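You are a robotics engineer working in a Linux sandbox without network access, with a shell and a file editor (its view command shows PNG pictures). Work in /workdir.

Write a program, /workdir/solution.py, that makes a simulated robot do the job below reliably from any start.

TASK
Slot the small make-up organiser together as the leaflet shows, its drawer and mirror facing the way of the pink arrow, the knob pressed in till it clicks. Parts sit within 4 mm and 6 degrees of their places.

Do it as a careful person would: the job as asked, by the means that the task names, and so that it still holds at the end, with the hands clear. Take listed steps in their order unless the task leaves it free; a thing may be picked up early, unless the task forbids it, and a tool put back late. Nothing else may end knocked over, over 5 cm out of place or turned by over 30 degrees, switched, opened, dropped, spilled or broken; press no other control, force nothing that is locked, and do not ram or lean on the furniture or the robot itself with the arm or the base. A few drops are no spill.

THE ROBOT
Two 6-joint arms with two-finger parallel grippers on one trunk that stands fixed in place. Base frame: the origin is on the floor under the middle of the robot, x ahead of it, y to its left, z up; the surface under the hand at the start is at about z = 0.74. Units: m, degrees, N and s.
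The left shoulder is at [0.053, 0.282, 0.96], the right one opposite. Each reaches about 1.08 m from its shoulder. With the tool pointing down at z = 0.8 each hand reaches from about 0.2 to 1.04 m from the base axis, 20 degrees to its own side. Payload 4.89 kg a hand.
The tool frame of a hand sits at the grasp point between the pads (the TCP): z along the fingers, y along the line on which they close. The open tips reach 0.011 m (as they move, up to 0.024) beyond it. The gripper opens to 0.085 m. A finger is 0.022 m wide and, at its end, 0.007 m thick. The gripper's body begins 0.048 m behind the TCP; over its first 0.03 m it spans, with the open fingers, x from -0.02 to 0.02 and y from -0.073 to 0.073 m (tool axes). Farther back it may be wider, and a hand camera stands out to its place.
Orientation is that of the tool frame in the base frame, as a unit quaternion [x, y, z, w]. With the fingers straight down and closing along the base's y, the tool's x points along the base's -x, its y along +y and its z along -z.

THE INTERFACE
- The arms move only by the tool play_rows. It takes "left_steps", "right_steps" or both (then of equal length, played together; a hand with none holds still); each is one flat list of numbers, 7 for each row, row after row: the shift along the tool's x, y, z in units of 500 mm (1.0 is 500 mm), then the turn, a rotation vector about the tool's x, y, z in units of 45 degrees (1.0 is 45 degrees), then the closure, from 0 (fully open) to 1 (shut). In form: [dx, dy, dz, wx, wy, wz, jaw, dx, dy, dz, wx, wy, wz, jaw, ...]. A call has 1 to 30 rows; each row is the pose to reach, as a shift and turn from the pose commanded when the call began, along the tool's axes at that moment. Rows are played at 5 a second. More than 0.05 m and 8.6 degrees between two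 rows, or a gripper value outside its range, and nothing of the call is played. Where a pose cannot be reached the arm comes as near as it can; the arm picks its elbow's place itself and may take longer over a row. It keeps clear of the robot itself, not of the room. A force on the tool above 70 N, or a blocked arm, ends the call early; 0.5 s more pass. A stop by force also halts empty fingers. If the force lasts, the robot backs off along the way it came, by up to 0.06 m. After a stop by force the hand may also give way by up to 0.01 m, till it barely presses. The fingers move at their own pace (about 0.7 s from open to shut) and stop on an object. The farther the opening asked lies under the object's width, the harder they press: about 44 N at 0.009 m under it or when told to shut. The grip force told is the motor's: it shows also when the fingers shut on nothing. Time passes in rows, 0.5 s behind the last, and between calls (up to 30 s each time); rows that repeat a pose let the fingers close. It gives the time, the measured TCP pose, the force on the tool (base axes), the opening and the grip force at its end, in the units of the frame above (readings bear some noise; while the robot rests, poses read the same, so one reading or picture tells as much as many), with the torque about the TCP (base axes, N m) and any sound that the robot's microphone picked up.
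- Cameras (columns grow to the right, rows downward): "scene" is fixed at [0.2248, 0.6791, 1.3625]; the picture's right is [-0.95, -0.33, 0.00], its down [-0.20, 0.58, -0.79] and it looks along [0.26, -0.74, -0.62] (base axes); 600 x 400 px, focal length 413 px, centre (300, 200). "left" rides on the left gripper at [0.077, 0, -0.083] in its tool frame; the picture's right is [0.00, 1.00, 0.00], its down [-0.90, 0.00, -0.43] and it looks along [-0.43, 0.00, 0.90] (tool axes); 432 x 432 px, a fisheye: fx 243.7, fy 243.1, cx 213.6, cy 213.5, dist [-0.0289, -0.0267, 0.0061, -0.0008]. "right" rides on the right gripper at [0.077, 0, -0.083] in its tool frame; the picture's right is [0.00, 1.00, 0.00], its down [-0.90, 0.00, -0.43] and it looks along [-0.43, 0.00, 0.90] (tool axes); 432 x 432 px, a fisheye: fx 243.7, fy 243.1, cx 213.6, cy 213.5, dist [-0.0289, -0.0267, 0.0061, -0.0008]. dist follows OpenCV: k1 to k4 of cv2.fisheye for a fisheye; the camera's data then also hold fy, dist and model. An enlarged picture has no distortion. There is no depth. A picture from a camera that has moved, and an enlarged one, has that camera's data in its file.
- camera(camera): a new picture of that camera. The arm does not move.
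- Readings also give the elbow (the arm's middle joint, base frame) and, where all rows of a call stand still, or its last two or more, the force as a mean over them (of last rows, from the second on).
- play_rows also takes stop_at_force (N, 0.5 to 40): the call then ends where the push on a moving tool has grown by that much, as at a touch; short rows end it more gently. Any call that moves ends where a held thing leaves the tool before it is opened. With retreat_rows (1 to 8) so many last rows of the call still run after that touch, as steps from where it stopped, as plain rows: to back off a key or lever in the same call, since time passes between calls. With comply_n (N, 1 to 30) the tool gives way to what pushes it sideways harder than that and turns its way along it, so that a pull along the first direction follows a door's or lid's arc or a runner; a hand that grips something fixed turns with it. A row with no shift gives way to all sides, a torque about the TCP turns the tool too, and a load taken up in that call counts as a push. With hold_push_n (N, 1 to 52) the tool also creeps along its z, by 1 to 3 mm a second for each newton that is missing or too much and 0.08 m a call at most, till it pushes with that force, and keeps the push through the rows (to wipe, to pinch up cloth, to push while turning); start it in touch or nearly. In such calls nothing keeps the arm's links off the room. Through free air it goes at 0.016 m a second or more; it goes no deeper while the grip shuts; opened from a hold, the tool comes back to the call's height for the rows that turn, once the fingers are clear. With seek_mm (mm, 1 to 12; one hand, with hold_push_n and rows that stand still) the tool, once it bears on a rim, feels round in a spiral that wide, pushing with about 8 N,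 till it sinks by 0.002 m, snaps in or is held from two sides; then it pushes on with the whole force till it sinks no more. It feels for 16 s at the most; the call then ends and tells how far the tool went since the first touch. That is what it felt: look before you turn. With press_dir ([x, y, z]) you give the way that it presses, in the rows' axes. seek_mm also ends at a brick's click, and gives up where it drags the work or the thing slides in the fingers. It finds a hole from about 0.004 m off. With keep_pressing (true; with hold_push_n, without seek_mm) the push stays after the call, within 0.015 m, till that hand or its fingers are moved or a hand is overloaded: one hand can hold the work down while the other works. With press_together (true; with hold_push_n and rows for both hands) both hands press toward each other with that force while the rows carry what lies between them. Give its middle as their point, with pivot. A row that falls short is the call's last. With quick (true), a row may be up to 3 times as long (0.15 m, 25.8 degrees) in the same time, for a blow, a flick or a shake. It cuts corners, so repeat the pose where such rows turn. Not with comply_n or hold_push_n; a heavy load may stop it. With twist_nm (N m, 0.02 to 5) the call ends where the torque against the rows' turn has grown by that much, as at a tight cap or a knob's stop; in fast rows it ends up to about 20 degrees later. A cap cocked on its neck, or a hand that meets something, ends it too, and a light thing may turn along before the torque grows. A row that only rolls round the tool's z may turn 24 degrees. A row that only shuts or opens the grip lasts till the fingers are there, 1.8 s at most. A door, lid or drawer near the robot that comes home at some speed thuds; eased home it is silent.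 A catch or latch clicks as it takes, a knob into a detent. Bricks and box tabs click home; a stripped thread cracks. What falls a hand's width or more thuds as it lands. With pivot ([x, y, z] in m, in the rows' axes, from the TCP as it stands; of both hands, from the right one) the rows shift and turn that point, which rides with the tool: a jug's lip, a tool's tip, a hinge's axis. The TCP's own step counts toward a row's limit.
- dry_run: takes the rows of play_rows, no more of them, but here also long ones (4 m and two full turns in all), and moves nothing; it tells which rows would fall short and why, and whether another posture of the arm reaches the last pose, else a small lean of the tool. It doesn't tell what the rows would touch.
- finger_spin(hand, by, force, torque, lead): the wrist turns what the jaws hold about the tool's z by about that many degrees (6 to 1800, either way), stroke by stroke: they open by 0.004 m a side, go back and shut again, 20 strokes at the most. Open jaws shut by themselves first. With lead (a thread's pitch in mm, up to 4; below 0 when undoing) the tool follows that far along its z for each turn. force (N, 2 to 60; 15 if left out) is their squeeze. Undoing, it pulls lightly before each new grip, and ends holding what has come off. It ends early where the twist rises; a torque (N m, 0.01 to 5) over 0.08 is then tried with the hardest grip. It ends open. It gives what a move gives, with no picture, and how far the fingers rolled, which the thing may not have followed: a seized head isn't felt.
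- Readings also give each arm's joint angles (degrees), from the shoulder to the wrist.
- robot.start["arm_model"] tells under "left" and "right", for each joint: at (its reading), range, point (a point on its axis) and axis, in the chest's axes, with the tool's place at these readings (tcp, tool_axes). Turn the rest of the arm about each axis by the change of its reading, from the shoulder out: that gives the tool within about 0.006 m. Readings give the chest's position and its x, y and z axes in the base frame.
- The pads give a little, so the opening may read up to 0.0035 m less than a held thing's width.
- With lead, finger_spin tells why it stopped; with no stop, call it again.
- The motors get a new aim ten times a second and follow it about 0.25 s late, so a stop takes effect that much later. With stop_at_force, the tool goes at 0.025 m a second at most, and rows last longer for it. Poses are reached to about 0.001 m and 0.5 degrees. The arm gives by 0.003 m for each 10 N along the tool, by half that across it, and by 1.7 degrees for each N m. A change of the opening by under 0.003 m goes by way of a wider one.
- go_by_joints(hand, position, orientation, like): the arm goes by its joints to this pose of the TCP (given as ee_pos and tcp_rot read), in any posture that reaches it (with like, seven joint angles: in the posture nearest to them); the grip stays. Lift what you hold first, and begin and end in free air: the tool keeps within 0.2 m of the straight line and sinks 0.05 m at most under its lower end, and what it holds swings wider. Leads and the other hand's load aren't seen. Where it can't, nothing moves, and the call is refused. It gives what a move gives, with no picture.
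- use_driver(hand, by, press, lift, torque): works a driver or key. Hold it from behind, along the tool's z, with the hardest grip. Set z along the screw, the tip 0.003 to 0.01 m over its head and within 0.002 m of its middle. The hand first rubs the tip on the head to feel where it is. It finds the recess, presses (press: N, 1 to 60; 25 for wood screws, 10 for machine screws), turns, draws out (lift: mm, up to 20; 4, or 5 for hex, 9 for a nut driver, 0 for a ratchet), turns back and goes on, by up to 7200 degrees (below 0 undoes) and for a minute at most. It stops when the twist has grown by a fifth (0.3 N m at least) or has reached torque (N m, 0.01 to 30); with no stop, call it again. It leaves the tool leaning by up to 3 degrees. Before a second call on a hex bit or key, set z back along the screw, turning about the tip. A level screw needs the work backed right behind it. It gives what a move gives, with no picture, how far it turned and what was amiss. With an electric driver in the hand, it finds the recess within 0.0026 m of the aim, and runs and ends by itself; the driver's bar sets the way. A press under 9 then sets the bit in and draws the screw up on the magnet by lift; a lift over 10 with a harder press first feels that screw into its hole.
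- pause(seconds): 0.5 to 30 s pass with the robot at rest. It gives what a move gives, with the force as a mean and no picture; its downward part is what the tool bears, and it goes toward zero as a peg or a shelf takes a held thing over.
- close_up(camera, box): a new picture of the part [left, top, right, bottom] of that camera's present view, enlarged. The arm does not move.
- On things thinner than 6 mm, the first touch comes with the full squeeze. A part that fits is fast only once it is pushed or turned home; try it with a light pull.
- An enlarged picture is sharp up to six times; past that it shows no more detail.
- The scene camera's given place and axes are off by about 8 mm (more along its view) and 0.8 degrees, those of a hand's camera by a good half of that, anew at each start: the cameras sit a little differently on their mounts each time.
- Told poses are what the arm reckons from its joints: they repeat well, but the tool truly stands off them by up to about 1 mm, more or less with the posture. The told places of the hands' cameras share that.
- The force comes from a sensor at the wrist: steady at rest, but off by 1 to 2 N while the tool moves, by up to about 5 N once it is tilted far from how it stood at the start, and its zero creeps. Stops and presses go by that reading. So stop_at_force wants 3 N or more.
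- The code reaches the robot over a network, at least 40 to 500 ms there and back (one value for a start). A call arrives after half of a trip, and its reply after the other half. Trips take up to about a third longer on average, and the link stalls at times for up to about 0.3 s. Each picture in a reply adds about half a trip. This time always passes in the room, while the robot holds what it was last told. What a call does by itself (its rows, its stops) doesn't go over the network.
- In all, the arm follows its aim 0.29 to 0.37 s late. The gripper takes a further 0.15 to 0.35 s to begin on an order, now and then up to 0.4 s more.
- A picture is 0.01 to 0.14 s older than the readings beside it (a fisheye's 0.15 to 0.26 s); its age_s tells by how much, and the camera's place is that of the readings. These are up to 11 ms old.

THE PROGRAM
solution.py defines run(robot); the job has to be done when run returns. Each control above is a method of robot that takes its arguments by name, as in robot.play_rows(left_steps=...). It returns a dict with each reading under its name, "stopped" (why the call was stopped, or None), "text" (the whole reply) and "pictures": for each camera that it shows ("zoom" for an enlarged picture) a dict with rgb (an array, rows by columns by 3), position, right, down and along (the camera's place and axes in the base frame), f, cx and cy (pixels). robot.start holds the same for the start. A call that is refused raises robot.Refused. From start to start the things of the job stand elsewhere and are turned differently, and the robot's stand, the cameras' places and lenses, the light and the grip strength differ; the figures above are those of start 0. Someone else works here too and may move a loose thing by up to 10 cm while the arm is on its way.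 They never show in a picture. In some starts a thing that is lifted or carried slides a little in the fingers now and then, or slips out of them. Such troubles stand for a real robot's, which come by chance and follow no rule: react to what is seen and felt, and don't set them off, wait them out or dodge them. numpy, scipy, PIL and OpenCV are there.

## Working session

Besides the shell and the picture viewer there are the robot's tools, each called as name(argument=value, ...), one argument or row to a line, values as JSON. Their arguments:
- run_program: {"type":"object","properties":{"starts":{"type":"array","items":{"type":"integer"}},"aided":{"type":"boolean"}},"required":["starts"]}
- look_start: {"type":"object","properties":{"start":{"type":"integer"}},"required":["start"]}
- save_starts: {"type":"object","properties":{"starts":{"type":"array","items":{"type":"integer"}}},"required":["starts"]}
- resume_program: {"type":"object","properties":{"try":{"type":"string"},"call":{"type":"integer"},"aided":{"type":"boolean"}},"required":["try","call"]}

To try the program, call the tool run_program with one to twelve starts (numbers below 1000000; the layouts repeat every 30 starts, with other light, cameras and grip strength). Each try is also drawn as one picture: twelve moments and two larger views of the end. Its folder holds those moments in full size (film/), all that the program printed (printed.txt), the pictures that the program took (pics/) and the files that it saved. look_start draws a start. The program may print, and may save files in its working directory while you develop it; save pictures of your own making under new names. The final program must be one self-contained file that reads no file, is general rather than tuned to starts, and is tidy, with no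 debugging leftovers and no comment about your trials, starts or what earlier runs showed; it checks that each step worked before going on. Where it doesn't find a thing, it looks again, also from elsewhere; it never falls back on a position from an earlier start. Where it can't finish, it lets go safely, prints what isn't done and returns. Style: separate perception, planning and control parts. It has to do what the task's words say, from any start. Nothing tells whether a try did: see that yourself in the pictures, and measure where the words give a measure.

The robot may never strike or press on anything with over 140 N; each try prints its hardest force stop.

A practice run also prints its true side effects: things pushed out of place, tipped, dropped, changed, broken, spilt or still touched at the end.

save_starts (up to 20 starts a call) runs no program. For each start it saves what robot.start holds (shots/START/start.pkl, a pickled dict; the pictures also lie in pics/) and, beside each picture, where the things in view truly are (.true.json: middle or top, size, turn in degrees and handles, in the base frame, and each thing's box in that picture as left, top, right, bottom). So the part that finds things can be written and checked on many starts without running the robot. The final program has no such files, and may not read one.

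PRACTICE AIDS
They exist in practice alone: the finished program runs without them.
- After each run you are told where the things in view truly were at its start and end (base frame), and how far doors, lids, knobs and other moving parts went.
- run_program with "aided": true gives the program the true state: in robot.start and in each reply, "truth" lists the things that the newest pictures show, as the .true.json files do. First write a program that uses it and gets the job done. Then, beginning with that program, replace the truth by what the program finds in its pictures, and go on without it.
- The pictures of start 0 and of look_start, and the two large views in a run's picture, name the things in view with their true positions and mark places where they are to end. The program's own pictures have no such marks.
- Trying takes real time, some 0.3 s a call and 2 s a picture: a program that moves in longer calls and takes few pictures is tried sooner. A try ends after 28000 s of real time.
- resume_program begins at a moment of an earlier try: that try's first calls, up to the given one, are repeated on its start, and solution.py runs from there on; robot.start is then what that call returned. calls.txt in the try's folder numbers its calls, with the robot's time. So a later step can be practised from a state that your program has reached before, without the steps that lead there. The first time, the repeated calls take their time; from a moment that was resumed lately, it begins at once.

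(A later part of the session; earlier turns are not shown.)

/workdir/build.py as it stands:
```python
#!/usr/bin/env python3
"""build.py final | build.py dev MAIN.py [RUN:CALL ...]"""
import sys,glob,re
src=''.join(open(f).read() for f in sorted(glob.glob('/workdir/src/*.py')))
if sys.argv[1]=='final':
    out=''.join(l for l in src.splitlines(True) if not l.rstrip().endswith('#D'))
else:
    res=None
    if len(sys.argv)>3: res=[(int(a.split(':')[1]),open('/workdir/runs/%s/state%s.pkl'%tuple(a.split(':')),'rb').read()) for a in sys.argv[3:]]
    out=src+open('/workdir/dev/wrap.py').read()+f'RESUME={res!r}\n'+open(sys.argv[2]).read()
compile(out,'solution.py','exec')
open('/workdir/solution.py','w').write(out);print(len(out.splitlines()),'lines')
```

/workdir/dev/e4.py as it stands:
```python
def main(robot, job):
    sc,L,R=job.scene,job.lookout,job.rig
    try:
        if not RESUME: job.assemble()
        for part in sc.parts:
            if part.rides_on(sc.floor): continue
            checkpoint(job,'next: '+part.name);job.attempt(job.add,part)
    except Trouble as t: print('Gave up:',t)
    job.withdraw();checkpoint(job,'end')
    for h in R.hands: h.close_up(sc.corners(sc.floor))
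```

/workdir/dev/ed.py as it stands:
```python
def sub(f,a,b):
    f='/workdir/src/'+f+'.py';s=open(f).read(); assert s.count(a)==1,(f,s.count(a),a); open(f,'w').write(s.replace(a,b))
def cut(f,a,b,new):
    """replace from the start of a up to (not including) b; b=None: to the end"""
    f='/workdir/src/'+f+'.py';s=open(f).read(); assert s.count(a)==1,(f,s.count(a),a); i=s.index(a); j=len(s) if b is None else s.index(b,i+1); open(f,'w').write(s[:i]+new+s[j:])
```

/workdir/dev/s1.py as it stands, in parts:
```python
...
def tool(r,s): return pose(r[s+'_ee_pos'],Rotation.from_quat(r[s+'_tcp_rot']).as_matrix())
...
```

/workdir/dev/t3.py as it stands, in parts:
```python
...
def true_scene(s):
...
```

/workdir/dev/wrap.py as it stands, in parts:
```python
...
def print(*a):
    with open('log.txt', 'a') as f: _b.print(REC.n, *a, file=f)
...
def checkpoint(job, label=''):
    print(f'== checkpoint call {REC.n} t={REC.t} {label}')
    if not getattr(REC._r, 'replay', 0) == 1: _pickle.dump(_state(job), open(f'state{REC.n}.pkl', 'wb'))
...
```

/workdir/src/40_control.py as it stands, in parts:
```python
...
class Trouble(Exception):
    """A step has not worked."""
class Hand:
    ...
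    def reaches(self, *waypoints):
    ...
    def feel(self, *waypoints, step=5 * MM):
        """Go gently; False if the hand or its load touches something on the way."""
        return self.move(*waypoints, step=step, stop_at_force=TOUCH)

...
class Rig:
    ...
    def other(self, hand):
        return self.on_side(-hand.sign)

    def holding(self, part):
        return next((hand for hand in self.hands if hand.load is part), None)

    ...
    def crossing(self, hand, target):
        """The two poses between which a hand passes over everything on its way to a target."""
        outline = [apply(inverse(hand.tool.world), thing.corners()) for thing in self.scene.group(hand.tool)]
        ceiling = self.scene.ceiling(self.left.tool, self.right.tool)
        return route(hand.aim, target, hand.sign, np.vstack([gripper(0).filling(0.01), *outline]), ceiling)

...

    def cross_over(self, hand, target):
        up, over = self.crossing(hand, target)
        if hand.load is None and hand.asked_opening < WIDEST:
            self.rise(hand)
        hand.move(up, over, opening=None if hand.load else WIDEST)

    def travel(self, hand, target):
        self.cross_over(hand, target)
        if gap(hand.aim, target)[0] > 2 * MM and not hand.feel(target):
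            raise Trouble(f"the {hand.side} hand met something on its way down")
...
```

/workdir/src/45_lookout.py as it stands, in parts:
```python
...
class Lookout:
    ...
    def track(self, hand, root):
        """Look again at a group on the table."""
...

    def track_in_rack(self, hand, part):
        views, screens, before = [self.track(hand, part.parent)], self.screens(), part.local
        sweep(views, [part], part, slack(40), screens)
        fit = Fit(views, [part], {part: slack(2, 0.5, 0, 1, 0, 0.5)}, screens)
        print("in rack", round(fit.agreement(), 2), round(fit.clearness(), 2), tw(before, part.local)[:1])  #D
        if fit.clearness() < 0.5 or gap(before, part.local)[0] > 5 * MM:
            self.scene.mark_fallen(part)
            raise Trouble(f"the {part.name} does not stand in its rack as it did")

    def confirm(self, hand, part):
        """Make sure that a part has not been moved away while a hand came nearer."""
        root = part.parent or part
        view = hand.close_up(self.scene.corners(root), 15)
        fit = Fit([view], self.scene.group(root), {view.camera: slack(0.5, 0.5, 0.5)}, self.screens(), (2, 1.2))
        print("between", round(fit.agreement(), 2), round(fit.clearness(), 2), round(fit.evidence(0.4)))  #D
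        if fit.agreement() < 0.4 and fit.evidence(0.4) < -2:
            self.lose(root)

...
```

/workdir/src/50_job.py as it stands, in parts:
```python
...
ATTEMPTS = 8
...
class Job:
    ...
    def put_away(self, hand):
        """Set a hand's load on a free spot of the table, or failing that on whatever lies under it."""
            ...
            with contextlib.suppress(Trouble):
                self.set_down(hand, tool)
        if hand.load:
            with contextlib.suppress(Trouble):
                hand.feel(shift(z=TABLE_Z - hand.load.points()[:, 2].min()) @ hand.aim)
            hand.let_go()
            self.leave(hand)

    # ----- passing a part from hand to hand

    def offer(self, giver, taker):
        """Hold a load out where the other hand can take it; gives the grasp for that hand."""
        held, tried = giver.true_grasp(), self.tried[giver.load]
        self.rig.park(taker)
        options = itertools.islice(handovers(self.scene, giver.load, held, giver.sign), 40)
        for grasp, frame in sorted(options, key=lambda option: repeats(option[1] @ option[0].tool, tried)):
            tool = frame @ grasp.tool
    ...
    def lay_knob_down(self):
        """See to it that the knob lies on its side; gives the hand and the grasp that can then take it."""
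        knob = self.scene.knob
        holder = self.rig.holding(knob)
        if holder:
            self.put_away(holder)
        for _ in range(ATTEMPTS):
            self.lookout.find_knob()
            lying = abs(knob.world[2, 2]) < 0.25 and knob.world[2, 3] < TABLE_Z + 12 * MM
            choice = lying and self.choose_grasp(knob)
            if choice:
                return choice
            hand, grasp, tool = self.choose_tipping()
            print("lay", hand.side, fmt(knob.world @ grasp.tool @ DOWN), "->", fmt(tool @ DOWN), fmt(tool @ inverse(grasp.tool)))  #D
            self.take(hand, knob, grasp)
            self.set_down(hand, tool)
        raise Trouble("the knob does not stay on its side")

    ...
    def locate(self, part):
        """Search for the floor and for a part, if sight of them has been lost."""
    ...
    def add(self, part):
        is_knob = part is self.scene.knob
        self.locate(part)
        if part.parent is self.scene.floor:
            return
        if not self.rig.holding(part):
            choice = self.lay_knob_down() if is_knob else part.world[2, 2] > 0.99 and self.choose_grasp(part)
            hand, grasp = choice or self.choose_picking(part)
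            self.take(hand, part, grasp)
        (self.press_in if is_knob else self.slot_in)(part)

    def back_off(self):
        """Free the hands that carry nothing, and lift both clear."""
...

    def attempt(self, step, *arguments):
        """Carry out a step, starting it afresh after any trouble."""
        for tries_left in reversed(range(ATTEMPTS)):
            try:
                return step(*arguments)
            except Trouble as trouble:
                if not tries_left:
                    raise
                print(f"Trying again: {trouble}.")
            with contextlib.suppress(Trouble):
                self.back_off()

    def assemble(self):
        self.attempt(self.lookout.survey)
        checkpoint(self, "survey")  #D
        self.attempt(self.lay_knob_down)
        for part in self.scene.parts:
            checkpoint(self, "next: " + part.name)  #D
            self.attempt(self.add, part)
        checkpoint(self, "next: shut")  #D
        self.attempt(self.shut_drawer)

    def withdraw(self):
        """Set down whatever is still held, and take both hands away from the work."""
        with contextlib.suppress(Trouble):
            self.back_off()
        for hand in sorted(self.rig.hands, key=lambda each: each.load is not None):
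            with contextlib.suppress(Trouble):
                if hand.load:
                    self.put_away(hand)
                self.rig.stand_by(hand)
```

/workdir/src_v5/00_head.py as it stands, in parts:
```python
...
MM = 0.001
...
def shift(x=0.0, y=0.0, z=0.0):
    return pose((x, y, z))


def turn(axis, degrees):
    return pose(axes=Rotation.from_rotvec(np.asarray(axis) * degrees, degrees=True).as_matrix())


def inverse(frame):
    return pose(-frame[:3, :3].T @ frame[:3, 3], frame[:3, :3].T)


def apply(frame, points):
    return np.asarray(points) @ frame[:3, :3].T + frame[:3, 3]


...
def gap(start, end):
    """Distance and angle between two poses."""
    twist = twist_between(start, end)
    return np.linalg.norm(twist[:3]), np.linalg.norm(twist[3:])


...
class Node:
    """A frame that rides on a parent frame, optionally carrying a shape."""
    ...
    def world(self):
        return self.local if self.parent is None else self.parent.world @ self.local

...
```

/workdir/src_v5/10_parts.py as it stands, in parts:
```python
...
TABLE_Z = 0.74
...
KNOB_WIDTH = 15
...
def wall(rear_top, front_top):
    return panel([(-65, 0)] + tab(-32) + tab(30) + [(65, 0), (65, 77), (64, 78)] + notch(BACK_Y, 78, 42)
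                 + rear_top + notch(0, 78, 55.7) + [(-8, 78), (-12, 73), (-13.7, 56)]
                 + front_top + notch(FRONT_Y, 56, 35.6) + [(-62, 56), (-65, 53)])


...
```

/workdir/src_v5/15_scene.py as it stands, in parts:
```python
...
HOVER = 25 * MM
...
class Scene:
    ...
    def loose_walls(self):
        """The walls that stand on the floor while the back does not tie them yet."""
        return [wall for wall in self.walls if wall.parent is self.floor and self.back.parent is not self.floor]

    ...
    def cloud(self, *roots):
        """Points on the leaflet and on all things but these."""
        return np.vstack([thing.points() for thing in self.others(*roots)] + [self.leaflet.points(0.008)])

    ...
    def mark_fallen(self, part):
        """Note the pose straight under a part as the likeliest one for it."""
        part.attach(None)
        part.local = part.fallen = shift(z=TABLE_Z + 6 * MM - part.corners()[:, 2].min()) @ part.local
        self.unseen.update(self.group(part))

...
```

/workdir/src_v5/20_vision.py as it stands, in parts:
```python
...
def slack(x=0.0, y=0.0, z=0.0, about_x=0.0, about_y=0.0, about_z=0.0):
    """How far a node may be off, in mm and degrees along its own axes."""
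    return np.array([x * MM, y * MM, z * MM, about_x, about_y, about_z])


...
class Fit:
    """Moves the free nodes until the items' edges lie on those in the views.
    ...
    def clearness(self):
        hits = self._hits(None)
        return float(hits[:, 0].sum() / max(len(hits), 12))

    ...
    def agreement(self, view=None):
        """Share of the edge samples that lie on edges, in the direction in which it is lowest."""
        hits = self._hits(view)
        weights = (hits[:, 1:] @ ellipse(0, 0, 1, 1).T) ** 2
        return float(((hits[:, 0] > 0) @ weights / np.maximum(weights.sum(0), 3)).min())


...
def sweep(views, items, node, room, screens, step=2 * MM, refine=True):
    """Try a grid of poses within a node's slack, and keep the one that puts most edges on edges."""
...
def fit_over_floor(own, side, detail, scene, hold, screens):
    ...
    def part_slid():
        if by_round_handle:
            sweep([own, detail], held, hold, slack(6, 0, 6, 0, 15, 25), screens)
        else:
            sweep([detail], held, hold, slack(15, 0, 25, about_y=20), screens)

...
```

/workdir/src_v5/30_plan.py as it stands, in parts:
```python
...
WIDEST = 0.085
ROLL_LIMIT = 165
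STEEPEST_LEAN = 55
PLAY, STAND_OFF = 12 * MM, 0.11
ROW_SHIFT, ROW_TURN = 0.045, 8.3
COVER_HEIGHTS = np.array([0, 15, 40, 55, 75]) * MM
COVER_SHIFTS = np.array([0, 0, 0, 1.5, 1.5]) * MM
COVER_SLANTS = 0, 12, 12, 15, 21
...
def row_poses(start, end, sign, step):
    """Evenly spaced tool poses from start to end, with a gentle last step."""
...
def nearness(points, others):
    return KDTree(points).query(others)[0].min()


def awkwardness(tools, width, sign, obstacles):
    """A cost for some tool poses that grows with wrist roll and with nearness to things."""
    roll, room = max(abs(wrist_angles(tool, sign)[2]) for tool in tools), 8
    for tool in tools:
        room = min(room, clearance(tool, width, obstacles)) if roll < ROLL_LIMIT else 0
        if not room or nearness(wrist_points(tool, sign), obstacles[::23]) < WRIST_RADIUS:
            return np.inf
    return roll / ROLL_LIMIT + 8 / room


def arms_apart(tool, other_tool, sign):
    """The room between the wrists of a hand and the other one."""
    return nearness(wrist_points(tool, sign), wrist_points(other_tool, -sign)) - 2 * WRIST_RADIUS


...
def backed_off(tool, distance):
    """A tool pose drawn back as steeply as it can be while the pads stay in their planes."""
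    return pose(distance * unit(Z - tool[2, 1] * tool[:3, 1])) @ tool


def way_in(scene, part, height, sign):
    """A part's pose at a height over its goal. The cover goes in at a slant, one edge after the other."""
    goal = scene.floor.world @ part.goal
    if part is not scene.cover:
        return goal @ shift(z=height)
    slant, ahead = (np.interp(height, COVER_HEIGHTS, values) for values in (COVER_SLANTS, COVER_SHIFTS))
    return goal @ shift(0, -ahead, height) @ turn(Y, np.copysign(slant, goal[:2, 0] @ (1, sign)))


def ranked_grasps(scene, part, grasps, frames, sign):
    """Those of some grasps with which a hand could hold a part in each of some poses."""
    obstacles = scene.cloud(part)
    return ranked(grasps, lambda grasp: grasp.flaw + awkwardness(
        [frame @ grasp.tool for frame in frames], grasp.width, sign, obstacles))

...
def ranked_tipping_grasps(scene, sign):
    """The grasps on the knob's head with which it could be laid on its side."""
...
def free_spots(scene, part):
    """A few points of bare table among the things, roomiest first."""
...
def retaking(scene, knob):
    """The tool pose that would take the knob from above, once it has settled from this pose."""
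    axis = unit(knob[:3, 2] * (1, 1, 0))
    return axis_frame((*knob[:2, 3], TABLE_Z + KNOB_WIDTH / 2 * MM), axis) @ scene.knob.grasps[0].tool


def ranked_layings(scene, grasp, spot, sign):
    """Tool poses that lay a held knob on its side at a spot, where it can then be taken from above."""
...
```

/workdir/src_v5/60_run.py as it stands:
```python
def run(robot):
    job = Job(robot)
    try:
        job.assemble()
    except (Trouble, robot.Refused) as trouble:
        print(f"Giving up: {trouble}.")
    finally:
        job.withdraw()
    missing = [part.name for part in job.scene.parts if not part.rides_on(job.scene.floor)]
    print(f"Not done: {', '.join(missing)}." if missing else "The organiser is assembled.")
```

```bash
cd /workdir && for f in runs/026_*/log.txt; do sed -n '/next: knob/,/next: cover/p' $f | grep -E "fits|measure floor|hole:" | cut -c1-140 | sed 's/miss.*//' | tr '\n' ' '; echo; done; sed -n '/next: first divider/,/next: second divider/p;/next: back/,/next: drawer/p' runs/026_start67/log.txt | cut -c1-200 | grep -v fits | head -50
```

```text
383    fits [0.5, 0.71] [0.86, 0.86] [-0.27  0.  ] 383 measure floor [-1.74 -0.87  0.51  1.34] part [-0.66 -0.27 -0.84 -0.    1.32 -0.01]  394 hole: knob [ 0.28 -0.13 -0.16  0.01 -0.03 -0.  ]  
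366    fits [0.71, 0.85] [1.0, 0.8] [ 0.1  -0.29] 366 measure floor [ 0.59 -0.93 -0.06 -0.63] part [-0.52  0.15 -0.07 -0.    1.26  0.  ]  377 hole: knob [ 0.14  0.08 -0.01  0.    0.01 -0.  ]  
369    fits [0.64, 0.77] [0.84, 0.88] [ 0.05 -0.39] 369 measure floor [-0.62 -0.8   0.14  0.3 ] part [-0.4   0.41 -0.03 -0.02 -2.14  0.01]  380 hole: knob [ 0.22  0.12 -0.24 -0.01 -0.05  0.  ]  
357    fits [0.68, 0.78] [0.93, 0.88] [-0.1  -0.07] 357 measure floor [-0.24 -0.43 -0.43  0.6 ] part [-0.03  0.05 -0.01 -0.01 -1.71  0.  ]  368 hole: knob [-0.39 -0.13  0.03 -0.    0.05 -0.  ]  
359    fits [0.76, 0.73] [0.91, 0.83] [ 0.18 -0.44] 359 measure floor [-0.8  -0.51  0.3   0.44] part [-0.25  0.09 -0.41 -0.03 -1.86  0.  ]  370 hole: knob [ 0.14 -0.   -0.22 -0.01 -0.05  0.  ]  

414    fits [0.76, 0.85] [0.78, 0.81] [ 0.2  -0.04] 414 measure floor [ 0.72 -0.37  0.41 -0.01] part [-0.72  0.19 -0.02  0.02  0.52  0.  ]  425 hole: knob [-0.22  0.02  0.08 -0.    0.05  0.  ]  
360    fits [0.66, 0.85] [0.94, 0.82] [ 0.1  -0.24] 360 measure floor [-0.22 -1.03 -0.48 -0.05] part [-0.63 -0.09  0.43 -0.01 -1.96 -0.  ]  371 hole: knob [ 0.25  0.01 -0.19 -0.   -0.09  0.  ]  
369    fits [0.69, 0.73] [0.87, 0.81] [-0.22 -0.14] 369 measure floor [ 0.79 -0.96 -0.21 -0.01] part [ 0.    0.55  0.14 -0.01 -1.58  0.01]  380 hole: knob [ 0.82  0.2  -0.22 -0.01 -0.05  0.  ]  
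362    fits [0.73, 0.82] [0.95, 0.78] [-0.12 -0.2 ] 362 measure floor [ 1.07 -0.42 -0.03 -0.23] part [-0.58 -0.12 -0.46 -0.01  0.64 -0.  ]  373 hole: knob [ 0.15 -0.03 -0.02  0.    0.01 -0.  ]  
466    fits [0.81, 0.77] [1.0, 0.74] [-0.43  0.08] 466 measure floor [-0.1  -0.52 -0.48  0.05] part [-0.52 -0.18  0.26 -0.01 -0.29 -0.  ]  477 hole: knob [ 0.05 -0.02 -0.01 -0.   -0.01 -0.  ]  
362    fits [0.6, 0.73] [1.0, 0.78] [ 0.2  -0.13] 362 measure floor [ 0.59 -0.8   0.58 -0.35] part [ 1.14  0.02  0.28 -0.01 -1.61  0.  ]  373 hole: knob [ 1.22 -0.1  -0.07 -0.   -0.02  0.  ]  
180 == checkpoint call 180 t=393.7 next: first divider
185 track narrow rack 0.85 [ 0.86 -0.43  0.02]
185 in rack 0.5 0.76 [4.29]
188 between 0.82 0.72 243
189 grip right 0.0 0.0053 [-0.2  0.1  0.6] [ 0.63 -0.2  -0.19 -0.02  0.08 -0.24]
197 measure floor [ 0.32  0.31 -0.44  0.13] part [-4.75  0.15  0.49 -0.08 -0.09  0.03] miss [ -5.39   0.4  111.5    0.11   0.07   0.01] [0, 0, 0, 0]
201 measure floor [-0.06 -0.03  0.61  0.  ] part [-0.14 -0.11  0.02 -0.07  0.14 -0.01] miss [ -0.26   0.64 111.22   0.06   0.22  -0.01] [0, 0, 0, 0]
203 down [ 0.22  0.3  60.67  0.18 -0.34 -0.01] True [0.1 0.6 1.6]
204 rub ["right joints allow a turn about the tool's z of: [220.0, -120.0]"] [-0.5  1.2  5. ]
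204 rubbed [ 0.41  0.5  60.56  0.1  -0.42 -0.01]
205 down [-0.25  0.4  60.8   0.32 -0.   -0.01] True [0.1 0.8 1.4]
206 rub ["right joints allow a turn about the tool's z of: [220.0, -120.0]"] [1.1 0.6 5.2]
206 rubbed [-0.12 -0.45 60.81 -0.1   0.21 -0.01]
207 down [-0.35 -0.27 60.51 -0.1   0.21 -0.01] True [-0.2  1.   0.6]
208 rub ["right joints allow a turn about the tool's z of: [220.0, -120.0]"] [-0.2  0.2  0.6]
208 rubbed [-0.22 -0.44 34.71 -0.1   0.21 -0.01]
209 down [ 0.38 -0.47 13.58  0.   -0.19 -0.01] True [-0.3  0.7  1. ]
212 measure floor [ 2.29 -0.08 -0.24  0.11] part [ 3.93 -0.01 -5.96 -0.03 -3.81 -0.09] miss [ 2.05 -0.25  7.94 -0.07 -3.94 -0.21] [0, 4, 0, 0]
216 measure floor [ 0.21 -0.07 -0.06 -0.  ] part [ 0.2   0.07 -0.92 -0.01 -0.36 -0.02] miss [ 0.33  0.63 97.78  0.23 -0.65 -0.23] [0, 4, 0, 0]
219 down [-0.05  0.24 11.74  0.06 -0.17  0.18] True [-0.2  0.6  0. ]
220 rub ["right joints allow a turn about the tool's z of: [230.0, -120.0]"] [-1.3  0.2  5.2]
220 rubbed [-0.62  0.49  5.88 -0.05  0.23  0.1 ]
221 down [-0.35  0.29  5.98  0.2   0.16  0.09] True [-0.6  0.2  1.2]
222 rub ["right joints allow a turn about the tool's z of: [230.0, -120.0]"] [ 0.1 -0.3  4.9]
222 rubbed [-0.07  0.48  5.85  0.45 -0.07  0.09]
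223 down [-0.32  0.28  5.85 -0.12 -0.02  0.11] True [-0.2  0.   0.9]
224 rub ["right joints allow a turn about the tool's z of: [230.0, -120.0]"] [-0.7 -0.1  5.4]
224 rubbed [-0.12 -0.55  5.58 -0.38  0.21  0.03]
225 down [ 0.11 -0.14  5.56 -0.04  0.06  0.1 ] True [ 0.4 -0.4  1.5]
228 measure floor [ 0.92 -0.35  0.22  0.21] part [-0.52 -0.05 -4.53 -0.05 -0.24 -0.06] miss [-1.32  0.43  0.81 -0.05 -0.17 -0.16] [0, 4, 0, 0]
231 == checkpoint call 231 t=527.9 next: second divider
305 == checkpoint call 305 t=705.8 next: back
308 track long rack 0.86 [-1.85 -0.83 -0.  ]
308 in rack 0.39 0.87 [0.36]
311 between 0.78 0.67 59
312 grip right 0.0 0.0048 [-0.3 -0.5  0.7] [ 0.42  0.26 -0.29  0.12 -0.16 -0.09]
320 measure floor [ 0.32 -0.21  0.67  0.09] part [ 1.04 -0.07  0.04 -0.15 -0.13  0.21] miss [  0.52   0.21 102.16  -0.15   0.17  -0.2 ] [0, 5, 0, 0]
322 down [ 0.01  0.7  41.46  0.18  0.19  0.21] True [ 0.2 -0.7  1.4]
323 rub ["right joints allow a turn about the tool's z of: [230.0, -110.0]"] [-0.5 -0.2  3.8]
323 rubbed [-0.32  0.79 41.16  0.16  0.51  0.21]
324 down [-0.33  0.64 41.36  0.42  0.12 -0.11] True [ 0.3 -1.3  1.6]
325 rub ["right joints allow a turn about the tool's z of: [230.0, -110.0]"] [0.2 0.6 3.5]
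325 rubbed [ 0.62  0.19 41.46  0.12 -0.22 -0.11]
326 down [-0.33 -0.   41.46  0.11 -0.06 -0.2 ] True [ 0.  -0.5  1.6]
327 rub ["right joints allow a turn about the tool's z of: [230.0, -110.0]"] [ 0.3 -0.3  3.5]
327 rubbed [-0.63 -0.2  41.36  0.19  0.03 -0.04]
328 down [-0.37  0.07 41.06 -0.07  0.26  0.05] True [-0.6  0.   2.5]
331 measure floor [-0.36 -0.1   0.12  0.18] part [ 0.18 -0.12 -0.13 -0.06  0.37  0.12] miss [ 0.36  0.04 40.81 -0.11  0.64 -0.02] [0, 4, 0, 0]
333 down [-0.24  0.15 41.32 -0.    0.08 -0.02] True [0.3 0.  1.8]
334 rub ["right joints allow a turn about the tool's z of: [230.0, -110.0]"] [-0.8 -0.5  5.7]
```

```bash
cd /workdir && sed -n '/next: back/,/next: drawer/p' runs/026_start67/log.txt | cut -c1-200 | grep -v "fits\| rub " | tail -22; echo; for f in runs/026_*/log.txt runs/025_*/log.txt; do echo $f $(sed -n '/next: back/,/next: drawer/p' $f | grep "measure floor" | grep -o '\[[-0-9, ]*\]$' | tr '\n' ' ') rubs $(grep -c " rub " $f); done; sed -n '/next: second tall/,/next: second low/p' runs/026_start67/log.txt | cut -c1-200 | grep -v "fits\| rub "
```

```text
327 rubbed [-0.63 -0.2  41.36  0.19  0.03 -0.04]
328 down [-0.37  0.07 41.06 -0.07  0.26  0.05] True [-0.6  0.   2.5]
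331 measure floor [-0.36 -0.1   0.12  0.18] part [ 0.18 -0.12 -0.13 -0.06  0.37  0.12] miss [ 0.36  0.04 40.81 -0.11  0.64 -0.02] [0, 4, 0, 0]
333 down [-0.24  0.15 41.32 -0.    0.08 -0.02] True [0.3 0.  1.8]
334 rubbed [-0.89  0.4  41.01 -0.02  0.4  -0.02]
335 down [ 0.64  0.52 41.23  0.25 -0.15 -0.02] True [0.2 0.5 2.2]
336 rubbed [ 0.19 -0.1  41.13  0.09 -0.16 -0.02]
337 down [-0.71 -0.11 41.02 -0.    0.08 -0.02] True [0.3 0.3 1.4]
338 rubbed [-0.06  0.11 41.02  0.17 -0.08 -0.02]
339 down [-0.35  0.17 40.81 -0.26  0.31  0.06] True [ 0.3 -0.6  2.2]
342 measure floor [-0.63  0.18 -0.11 -0.02] part [-1.52 -0.14 -0.32 -0.08  0.48 -0.06] miss [-1.26 -0.15 40.62 -0.33  0.8   0.03] [0, 4, 0, 0]
344 down [ 0.4   0.11 41.12 -0.12 -0.16  0.03] True [ 0.8 -0.1  1.1]
345 rubbed [-0.21 -0.09 40.82 -0.3   0.15  0.03]
346 down [-0.24  0.17 40.82  0.2   0.02  0.03] True [ 0.5 -0.2  2. ]
347 rubbed [-1.27  0.35 40.72  0.34  0.35  0.03]
348 down [ 0.53  0.25 40.42 -0.03 -0.24  0.03] True [-0.3 -0.3  1.8]
349 rubbed [ 1.01 -0.08 40.63  0.05 -0.32  0.03]
350 down [-0.36  0.04 40.42 -0.03 -0.24  0.03] True [ 0.3 -0.4  1.9]
353 measure floor [ 0.3   0.06 -0.63  0.14] part [-1.64 -0.15  0.72 -0.05  0.87  0.07] miss [-2.15 -0.14 41.75 -0.11  0.64 -0.04] [0, 0, 0, 0]
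355 down [ 0.18  0.29  0.35  0.01 -0.08 -0.04] True [ 0.6 -0.1  1.7]
358 measure floor [ 0.15  0.37  0.26 -0.04] part [ 0.49  0.03 -0.08  0.04 -0.05 -0.01] miss [ 0.48 -0.05 -0.01  0.04 -0.14 -0.01] [0, 0, 0, 0]
361 == checkpoint call 361 t=864.3 next: drawer

runs/026_start49/log.txt [0, 0, 0, 0] [0, 0, 0, 0] rubs 4
runs/026_start51/log.txt [0, 0, 0, 0] [0, 0, 0, 0] rubs 1
runs/026_start52/log.txt [0, 0, 0, 0] [0, 0, 0, 0] rubs 1
runs/026_start54/log.txt [0, 0, 0, 0] [0, 0, 0, 0] rubs 2
runs/026_start55/log.txt [0, 0, 0, 0] [0, 0, 0, 0] rubs 1
runs/026_start56/log.txt rubs 0
runs/026_start59/log.txt [0, 0, 0, 0] [0, 0, 0, 0] rubs 2
runs/026_start63/log.txt [0, 0, 0, 0] [0, 0, 0, 0] rubs 3
runs/026_start65/log.txt [0, 0, 0, 0] [0, 0, 0, 0] rubs 2
runs/026_start66/log.txt [0, 0, 0, 0] [0, 0, 0, 0] rubs 3
runs/026_start67/log.txt [0, 5, 0, 0] [0, 4, 0, 0] [0, 4, 0, 0] [0, 0, 0, 0] [0, 0, 0, 0] rubs 15
runs/026_start69/log.txt [0, 0, 0, 0] [0, 0, 0, 0] rubs 1
runs/025_start45/log.txt [0, 0, 0, 0] [0, 0, 0, 0] rubs 1
runs/025_start46/log.txt [0, 0, 0, 0] [0, 0, 0, 0] rubs 1
runs/025_start47/log.txt [0, 0, 0, 0] [0, 0, 0, 0] rubs 3
runs/025_start48/log.txt [0, 0, 0, 0] [0, 0, 0, 0] rubs 0
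102 == checkpoint call 102 t=216.0 next: second tall wall
105 track wide rack 0.83 [ 0.34  0.15 -0.07]
105 in rack 0.66 0.8 [-0.]
108 between 0.78 0.74 343
109 grip left 0.0 0.0053 [ 0.  -0.1  0. ] [-0.27 -0.17 -0.49 -0.1  -0.   -0.12]
117 measure floor [0.12 0.06 0.02 0.06] part [  4.2    0.5  -28.29   0.22  -1.44   0.24] miss [ 3.92  0.67  9.21  0.09 -1.43 -0.06] [0]
121 measure floor [-0.13  0.2  -0.02  0.02] part [-0.08  0.02 -0.   -0.1   0.07  0.09] miss [-0.12  0.63 20.52 -0.1   0.    0.01] [0]
123 down [ 0.15  0.06  0.72 -0.1   0.    0.01] True [ 0.2 -0.6  0.7]
126 measure floor [-0.05  0.04  0.08  0.  ] part [-0.18  0.1  -0.23  0.14  0.08 -0.01] miss [-0.07  0.11  0.41  0.03  0.08 -0.  ] [0]
128 == checkpoint call 128 t=273.8 next: first low side
132 track wide rack 0.82 [-0.4   0.45  0.04]
132 in rack 0.69 0.83 [0.07]
135 between 0.84 0.73 214
136 grip left 1.2 0.0048 [ 0.5 -0.6  1. ] [ 0.27  0.35 -0.19  0.1   0.07  0.2 ]
144 measure floor [-0.2  -0.42  0.2  -0.07] part [ 0.44  0.25  0.36 -0.1  -0.03  0.22] miss [ 2.4  -0.56 33.41 -0.24 -0.24  0.38] [0, 0]
146 down [ 0.25 -0.82  0.45 -0.35  0.22  0.03] True [ 1.1 -0.9  1.1]
149 measure floor [ 0.61 -0.09  0.32  0.03] part [-0.05 -0.05  0.08  0.12 -0.1   0.04] miss [ 0.24 -0.27  0.22 -0.23  0.12  0.04] [0, 0]
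152 == checkpoint call 152 t=330.4 next: second low side
```

```bash
cd /workdir && cat > /tmp/ed7.py <<'EOF'
exec(open('/workdir/dev/ed.py').read())
cut('45_lookout','    def track_in_rack(self, hand, part):','    def confirm(','''    def track_in_rack(self, hand, part):
        views, screens, before = [self.track(hand, part.parent)], self.screens(), part.local
        sweep(views, [part], part, slack(40), screens)
        slide, part.local = gap(before, part.local)[0], before
        fit = Fit(views, [part], {part: slack(2, 0.5, 0, 1, 0, 0.5)}, screens)
        print("in rack", round(fit.agreement(), 2), round(fit.clearness(), 2), round(slide * 1e3))  #D
        if fit.clearness() < 0.5 or slide > 8 * MM:
            self.scene.mark_fallen(part)
            raise Trouble(f"the {part.name} does not stand in its rack as it did")

''')
sub('20_vision','sweep([detail], held, hold, slack(15, 0, 25, about_y=20), screens)','sweep([detail], held, hold, slack(15, 0, 31, about_y=20), screens)')
sub('30_plan','''    """A part's pose at a height over its goal. The cover goes in at a slant, one edge after the other."""
    goal = scene.floor.world @ part.goal
    if part is not scene.cover:
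        return goal @ shift(z=height)
    slant, ahead = (np.interp(height, COVER_HEIGHTS, values) for values in (COVER_SLANTS, COVER_SHIFTS))
    return goal @ shift(0, -ahead, height) @ turn(Y, np.copysign(slant, goal[:2, 0] @ (1, sign)))
''','''    """A part's pose at a height over its goal.

    The back meets leaning walls halfway. The cover goes in at a slant, one edge after the other.
    """
    goal = scene.floor.world @ part.goal
    if part is scene.back and scene.loose_walls():
        sways = [apply(wall.local - wall.goal, LAP_Z * Z)[0] for wall in scene.loose_walls()]
        return goal @ shift(min(1.0, height / LAP_Z) * (min(sways) + max(sways)) / 2, 0, height)
    if part is scene.cover:
        slant, ahead = (np.interp(height, COVER_HEIGHTS, values) for values in (COVER_SLANTS, COVER_SHIFTS))
        return goal @ shift(0, -ahead, height) @ turn(Y, np.copysign(slant, goal[:2, 0] @ (1, sign)))
    return goal @ shift(z=height)
''')
sub('30_plan','COVER_HEIGHTS = ','LAP_Z = 42 * MM\nCOVER_HEIGHTS = ')
sub('30_plan','''def arms_apart(''','''def low_route(scene, start, end, sign):
    """The ends of a crossing just over the things on the way, from which the knob could not bounce far; or None."""
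    obstacles, width = scene.cloud(scene.knob), KNOB_WIDTH * MM
    for level in TABLE_Z + np.arange(0.06, 0.15, 0.015):
        ends = [shift(z=max(0.0, level - tool[2, 3])) @ tool for tool in (start, end)]
        tools = [ends[0], *row_poses(*ends, sign, 8 * MM)]
        if (nearness([(tool @ scene.knob.local)[:3, 3] for tool in tools], obstacles) > HOVER
                and awkwardness(tools, width, sign, obstacles) < AMPLE_ROOM):
            return ends
    return None


def arms_apart(''')
sub('30_plan','ROLL_LIMIT = 165\n','ROLL_LIMIT = 165\nAMPLE_ROOM = 2\n')
sub('30_plan','''    """A cost for some tool poses that grows with wrist roll and with nearness to things."""''','''    """A cost for some tool poses that grows with wrist roll, and beyond AMPLE_ROOM with nearness to things."""''')
sub('40_control','''    def cross_over(self, hand, target):
        up, over = self.crossing(hand, target)
''','''    def cross_over(self, hand, target):
        low = hand.load is self.scene.knob and low_route(self.scene, hand.aim, target, hand.sign)
        if low and hand.reaches(*low):
            print("low route", low[0][2, 3].round(3))  #D
            if not hand.feel(*low):
                raise Trouble(f"the {hand.side} hand met something on its way")
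            return
        up, over = self.crossing(hand, target)
''')
cut('50_job','    def attempt(self','    def withdraw','''    def attempt(self, step, *arguments):
        """Carry out a step, starting it afresh after any trouble."""
        for tries_left in reversed(range(ATTEMPTS)):
            try:
                return step(*arguments)
            except Trouble as trouble:
                print(f"Trying again: {trouble}." if tries_left else f"Giving up: {trouble}.")
            with contextlib.suppress(Trouble):
                self.back_off()
        raise Trouble("a step keeps failing")

    def assemble(self):
        """Lay the knob ready while there is still room about it, then add the parts in their order."""
        self.attempt(self.lookout.survey)
        checkpoint(self, "survey")  #D
        with contextlib.suppress(Trouble):
            self.attempt(self.lay_knob_down)
        for part in self.scene.parts:
            checkpoint(self, "next: " + part.name)  #D
            self.attempt(self.add, part)
        checkpoint(self, "next: shut")  #D
        self.attempt(self.shut_drawer)

''')
sub('60_run','Giving up: {trouble}.','Stopping: {trouble}.')
EOF
python3 /tmp/ed7.py; sed -n 42,48p src/00_head.py
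cat > /tmp/t.py <<'EOF'
exec(open('/workdir/dev/sim.py').read())
for s in map(int,args):
    sc=true_scene(s);sg=1 if sc.knob.world[1,3]>sc.floor.world[1,3]/2 else -1;t=time.time()
    g=ranked_tipping_grasps(sc,sg)[0];spot=next(free_spots(sc,sc.knob));end=ranked_layings(sc,g,spot,sg)[0];st=backed_off(sc.knob.world@g.tool,.04)
    hand=Node(st);sc.knob.parent,sc.knob.local=hand,inverse(g.tool);r=low_route(sc,st,shift(z=HOVER/2)@end,sg);k=end@inverse(g.tool)
    for p in sc.parts[:10]: p.parent,p.local=sc.floor,p.goal
    out=[]
    for g2 in sc.knob.grasps:
        st=shift(z=.04)@retaking(sc,k);sc.knob.local=inverse(g2.tool);r2=low_route(sc,st,way_in(sc,sc.knob,.0175,sg)@g2.tool,sg);out.append(r2 and r2[1][2,3].round(3))
    print(s,r and r[1][2,3].round(3),spot[:2].round(2),sc.floor.world[:2,3].round(2),*out,'%.0fs'%(time.time()-t),flush=True)
EOF
export OMP_NUM_THREADS=1; (python3 /tmp/t.py $(seq 0 2 29) > /tmp/a.txt 2>&1 & python3 /tmp/t.py $(seq 1 2 29) > /tmp/b.txt 2>&1; wait; cat /tmp/a.txt /tmp/b.txt | sort -n)
```

```text
def inverse(frame):
    return pose(-frame[:3, :3].T @ frame[:3, 3], frame[:3, :3].T)


def apply(frame, points):
    return np.asarray(points) @ frame[:3, :3].T + frame[:3, 3]

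                                                                            ~~~~~~~~~~~~~~~~~~~~~~~~~~~~^^^
    g=ranked_tipping_grasps(sc,sg)[0];spot=next(free_spots(sc,sc.knob));end=ranked_layings(sc,g,spot,sg)[0];st=backed_off(sc.knob.world@g.tool,.04)
  File "/tmp/t.py", line 4, in <module>
0 0.8 [0.27 0.11] [ 0.4  -0.02] 0.8 0.8 1s
IndexError: list index out of range
Traceback (most recent call last):
1 0.8 [0.35 0.18] [ 0.42 -0.02] 0.83 0.83 2s
2 0.845 [0.34 0.2 ] [ 0.42 -0.  ] 0.845 0.845 2s
3 0.83 [0.28 0.01] [ 0.42 -0.  ] 0.8 0.8 1s
4 0.8 [ 0.27 -0.11] [0.35 0.04] 0.8 0.8 1s
5 0.8 [0.31 0.15] [ 0.43 -0.  ] 0.8 0.8 1s
6 0.86 [0.27 0.09] [ 0.41 -0.02] 0.8 0.8 1s
7 0.8 [0.28 0.02] [ 0.41 -0.12] 0.8 0.8 1s
8 0.845 [0.32 0.21] [0.46 0.1 ] 0.8 0.8 1s
9 0.8 [ 0.26 -0.14] [ 0.41 -0.01] 0.8 0.8 1s
10 0.83 [0.29 0.11] [ 0.43 -0.02] 0.8 0.8 1s
11 0.83 [ 0.27 -0.05] [ 0.4  -0.07] 0.8 0.8 1s
12 0.8 [ 0.32 -0.09] [0.46 0.04] 0.8 0.8 1s
14 0.8 [0.27 0.01] [ 0.4  -0.01] 0.8 0.8 1s
16 0.8 [0.27 0.08] [0.43 0.05] 0.8 0.8 1s
18 0.8 [0.34 0.2 ] [0.45 0.01] 0.8 0.8 1s
20 0.875 [0.36 0.04] [0.5  0.03] 0.8 0.8 1s
22 0.83 [0.33 0.22] [0.45 0.06] 0.8 0.8 2s
24 0.8 [0.28 0.04] [0.43 0.01] 0.8 0.8 1s
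26 0.8 [ 0.39 -0.08] [ 0.54 -0.1 ] 0.8 0.8 1s
28 0.8 [0.27 0.03] [0.42 0.01] 0.8 0.8 1s
```

```bash
cd /workdir && cat > /tmp/ed8.py <<'EOF'
exec(open('/workdir/dev/ed.py').read())
sub('50_job','''        holder = self.rig.holding(knob)
        if holder:
            self.put_away(holder)
''','''        self.empty_hands()
''')
sub('50_job','''    # ----- passing a part from hand to hand''','''    def empty_hands(self, but=None):
        for hand in self.rig.hands:
            if hand.load not in (None, but):
                self.put_away(hand)

    # ----- passing a part from hand to hand''')
sub('50_job','''        self.locate(part)
        if part.parent is self.scene.floor:''','''        self.empty_hands(but=part)
        self.locate(part)
        if part.parent is self.scene.floor:''')
EOF
python3 /tmp/ed8.py; python3 build.py dev dev/e4.py
```

```text
2476 lines
```

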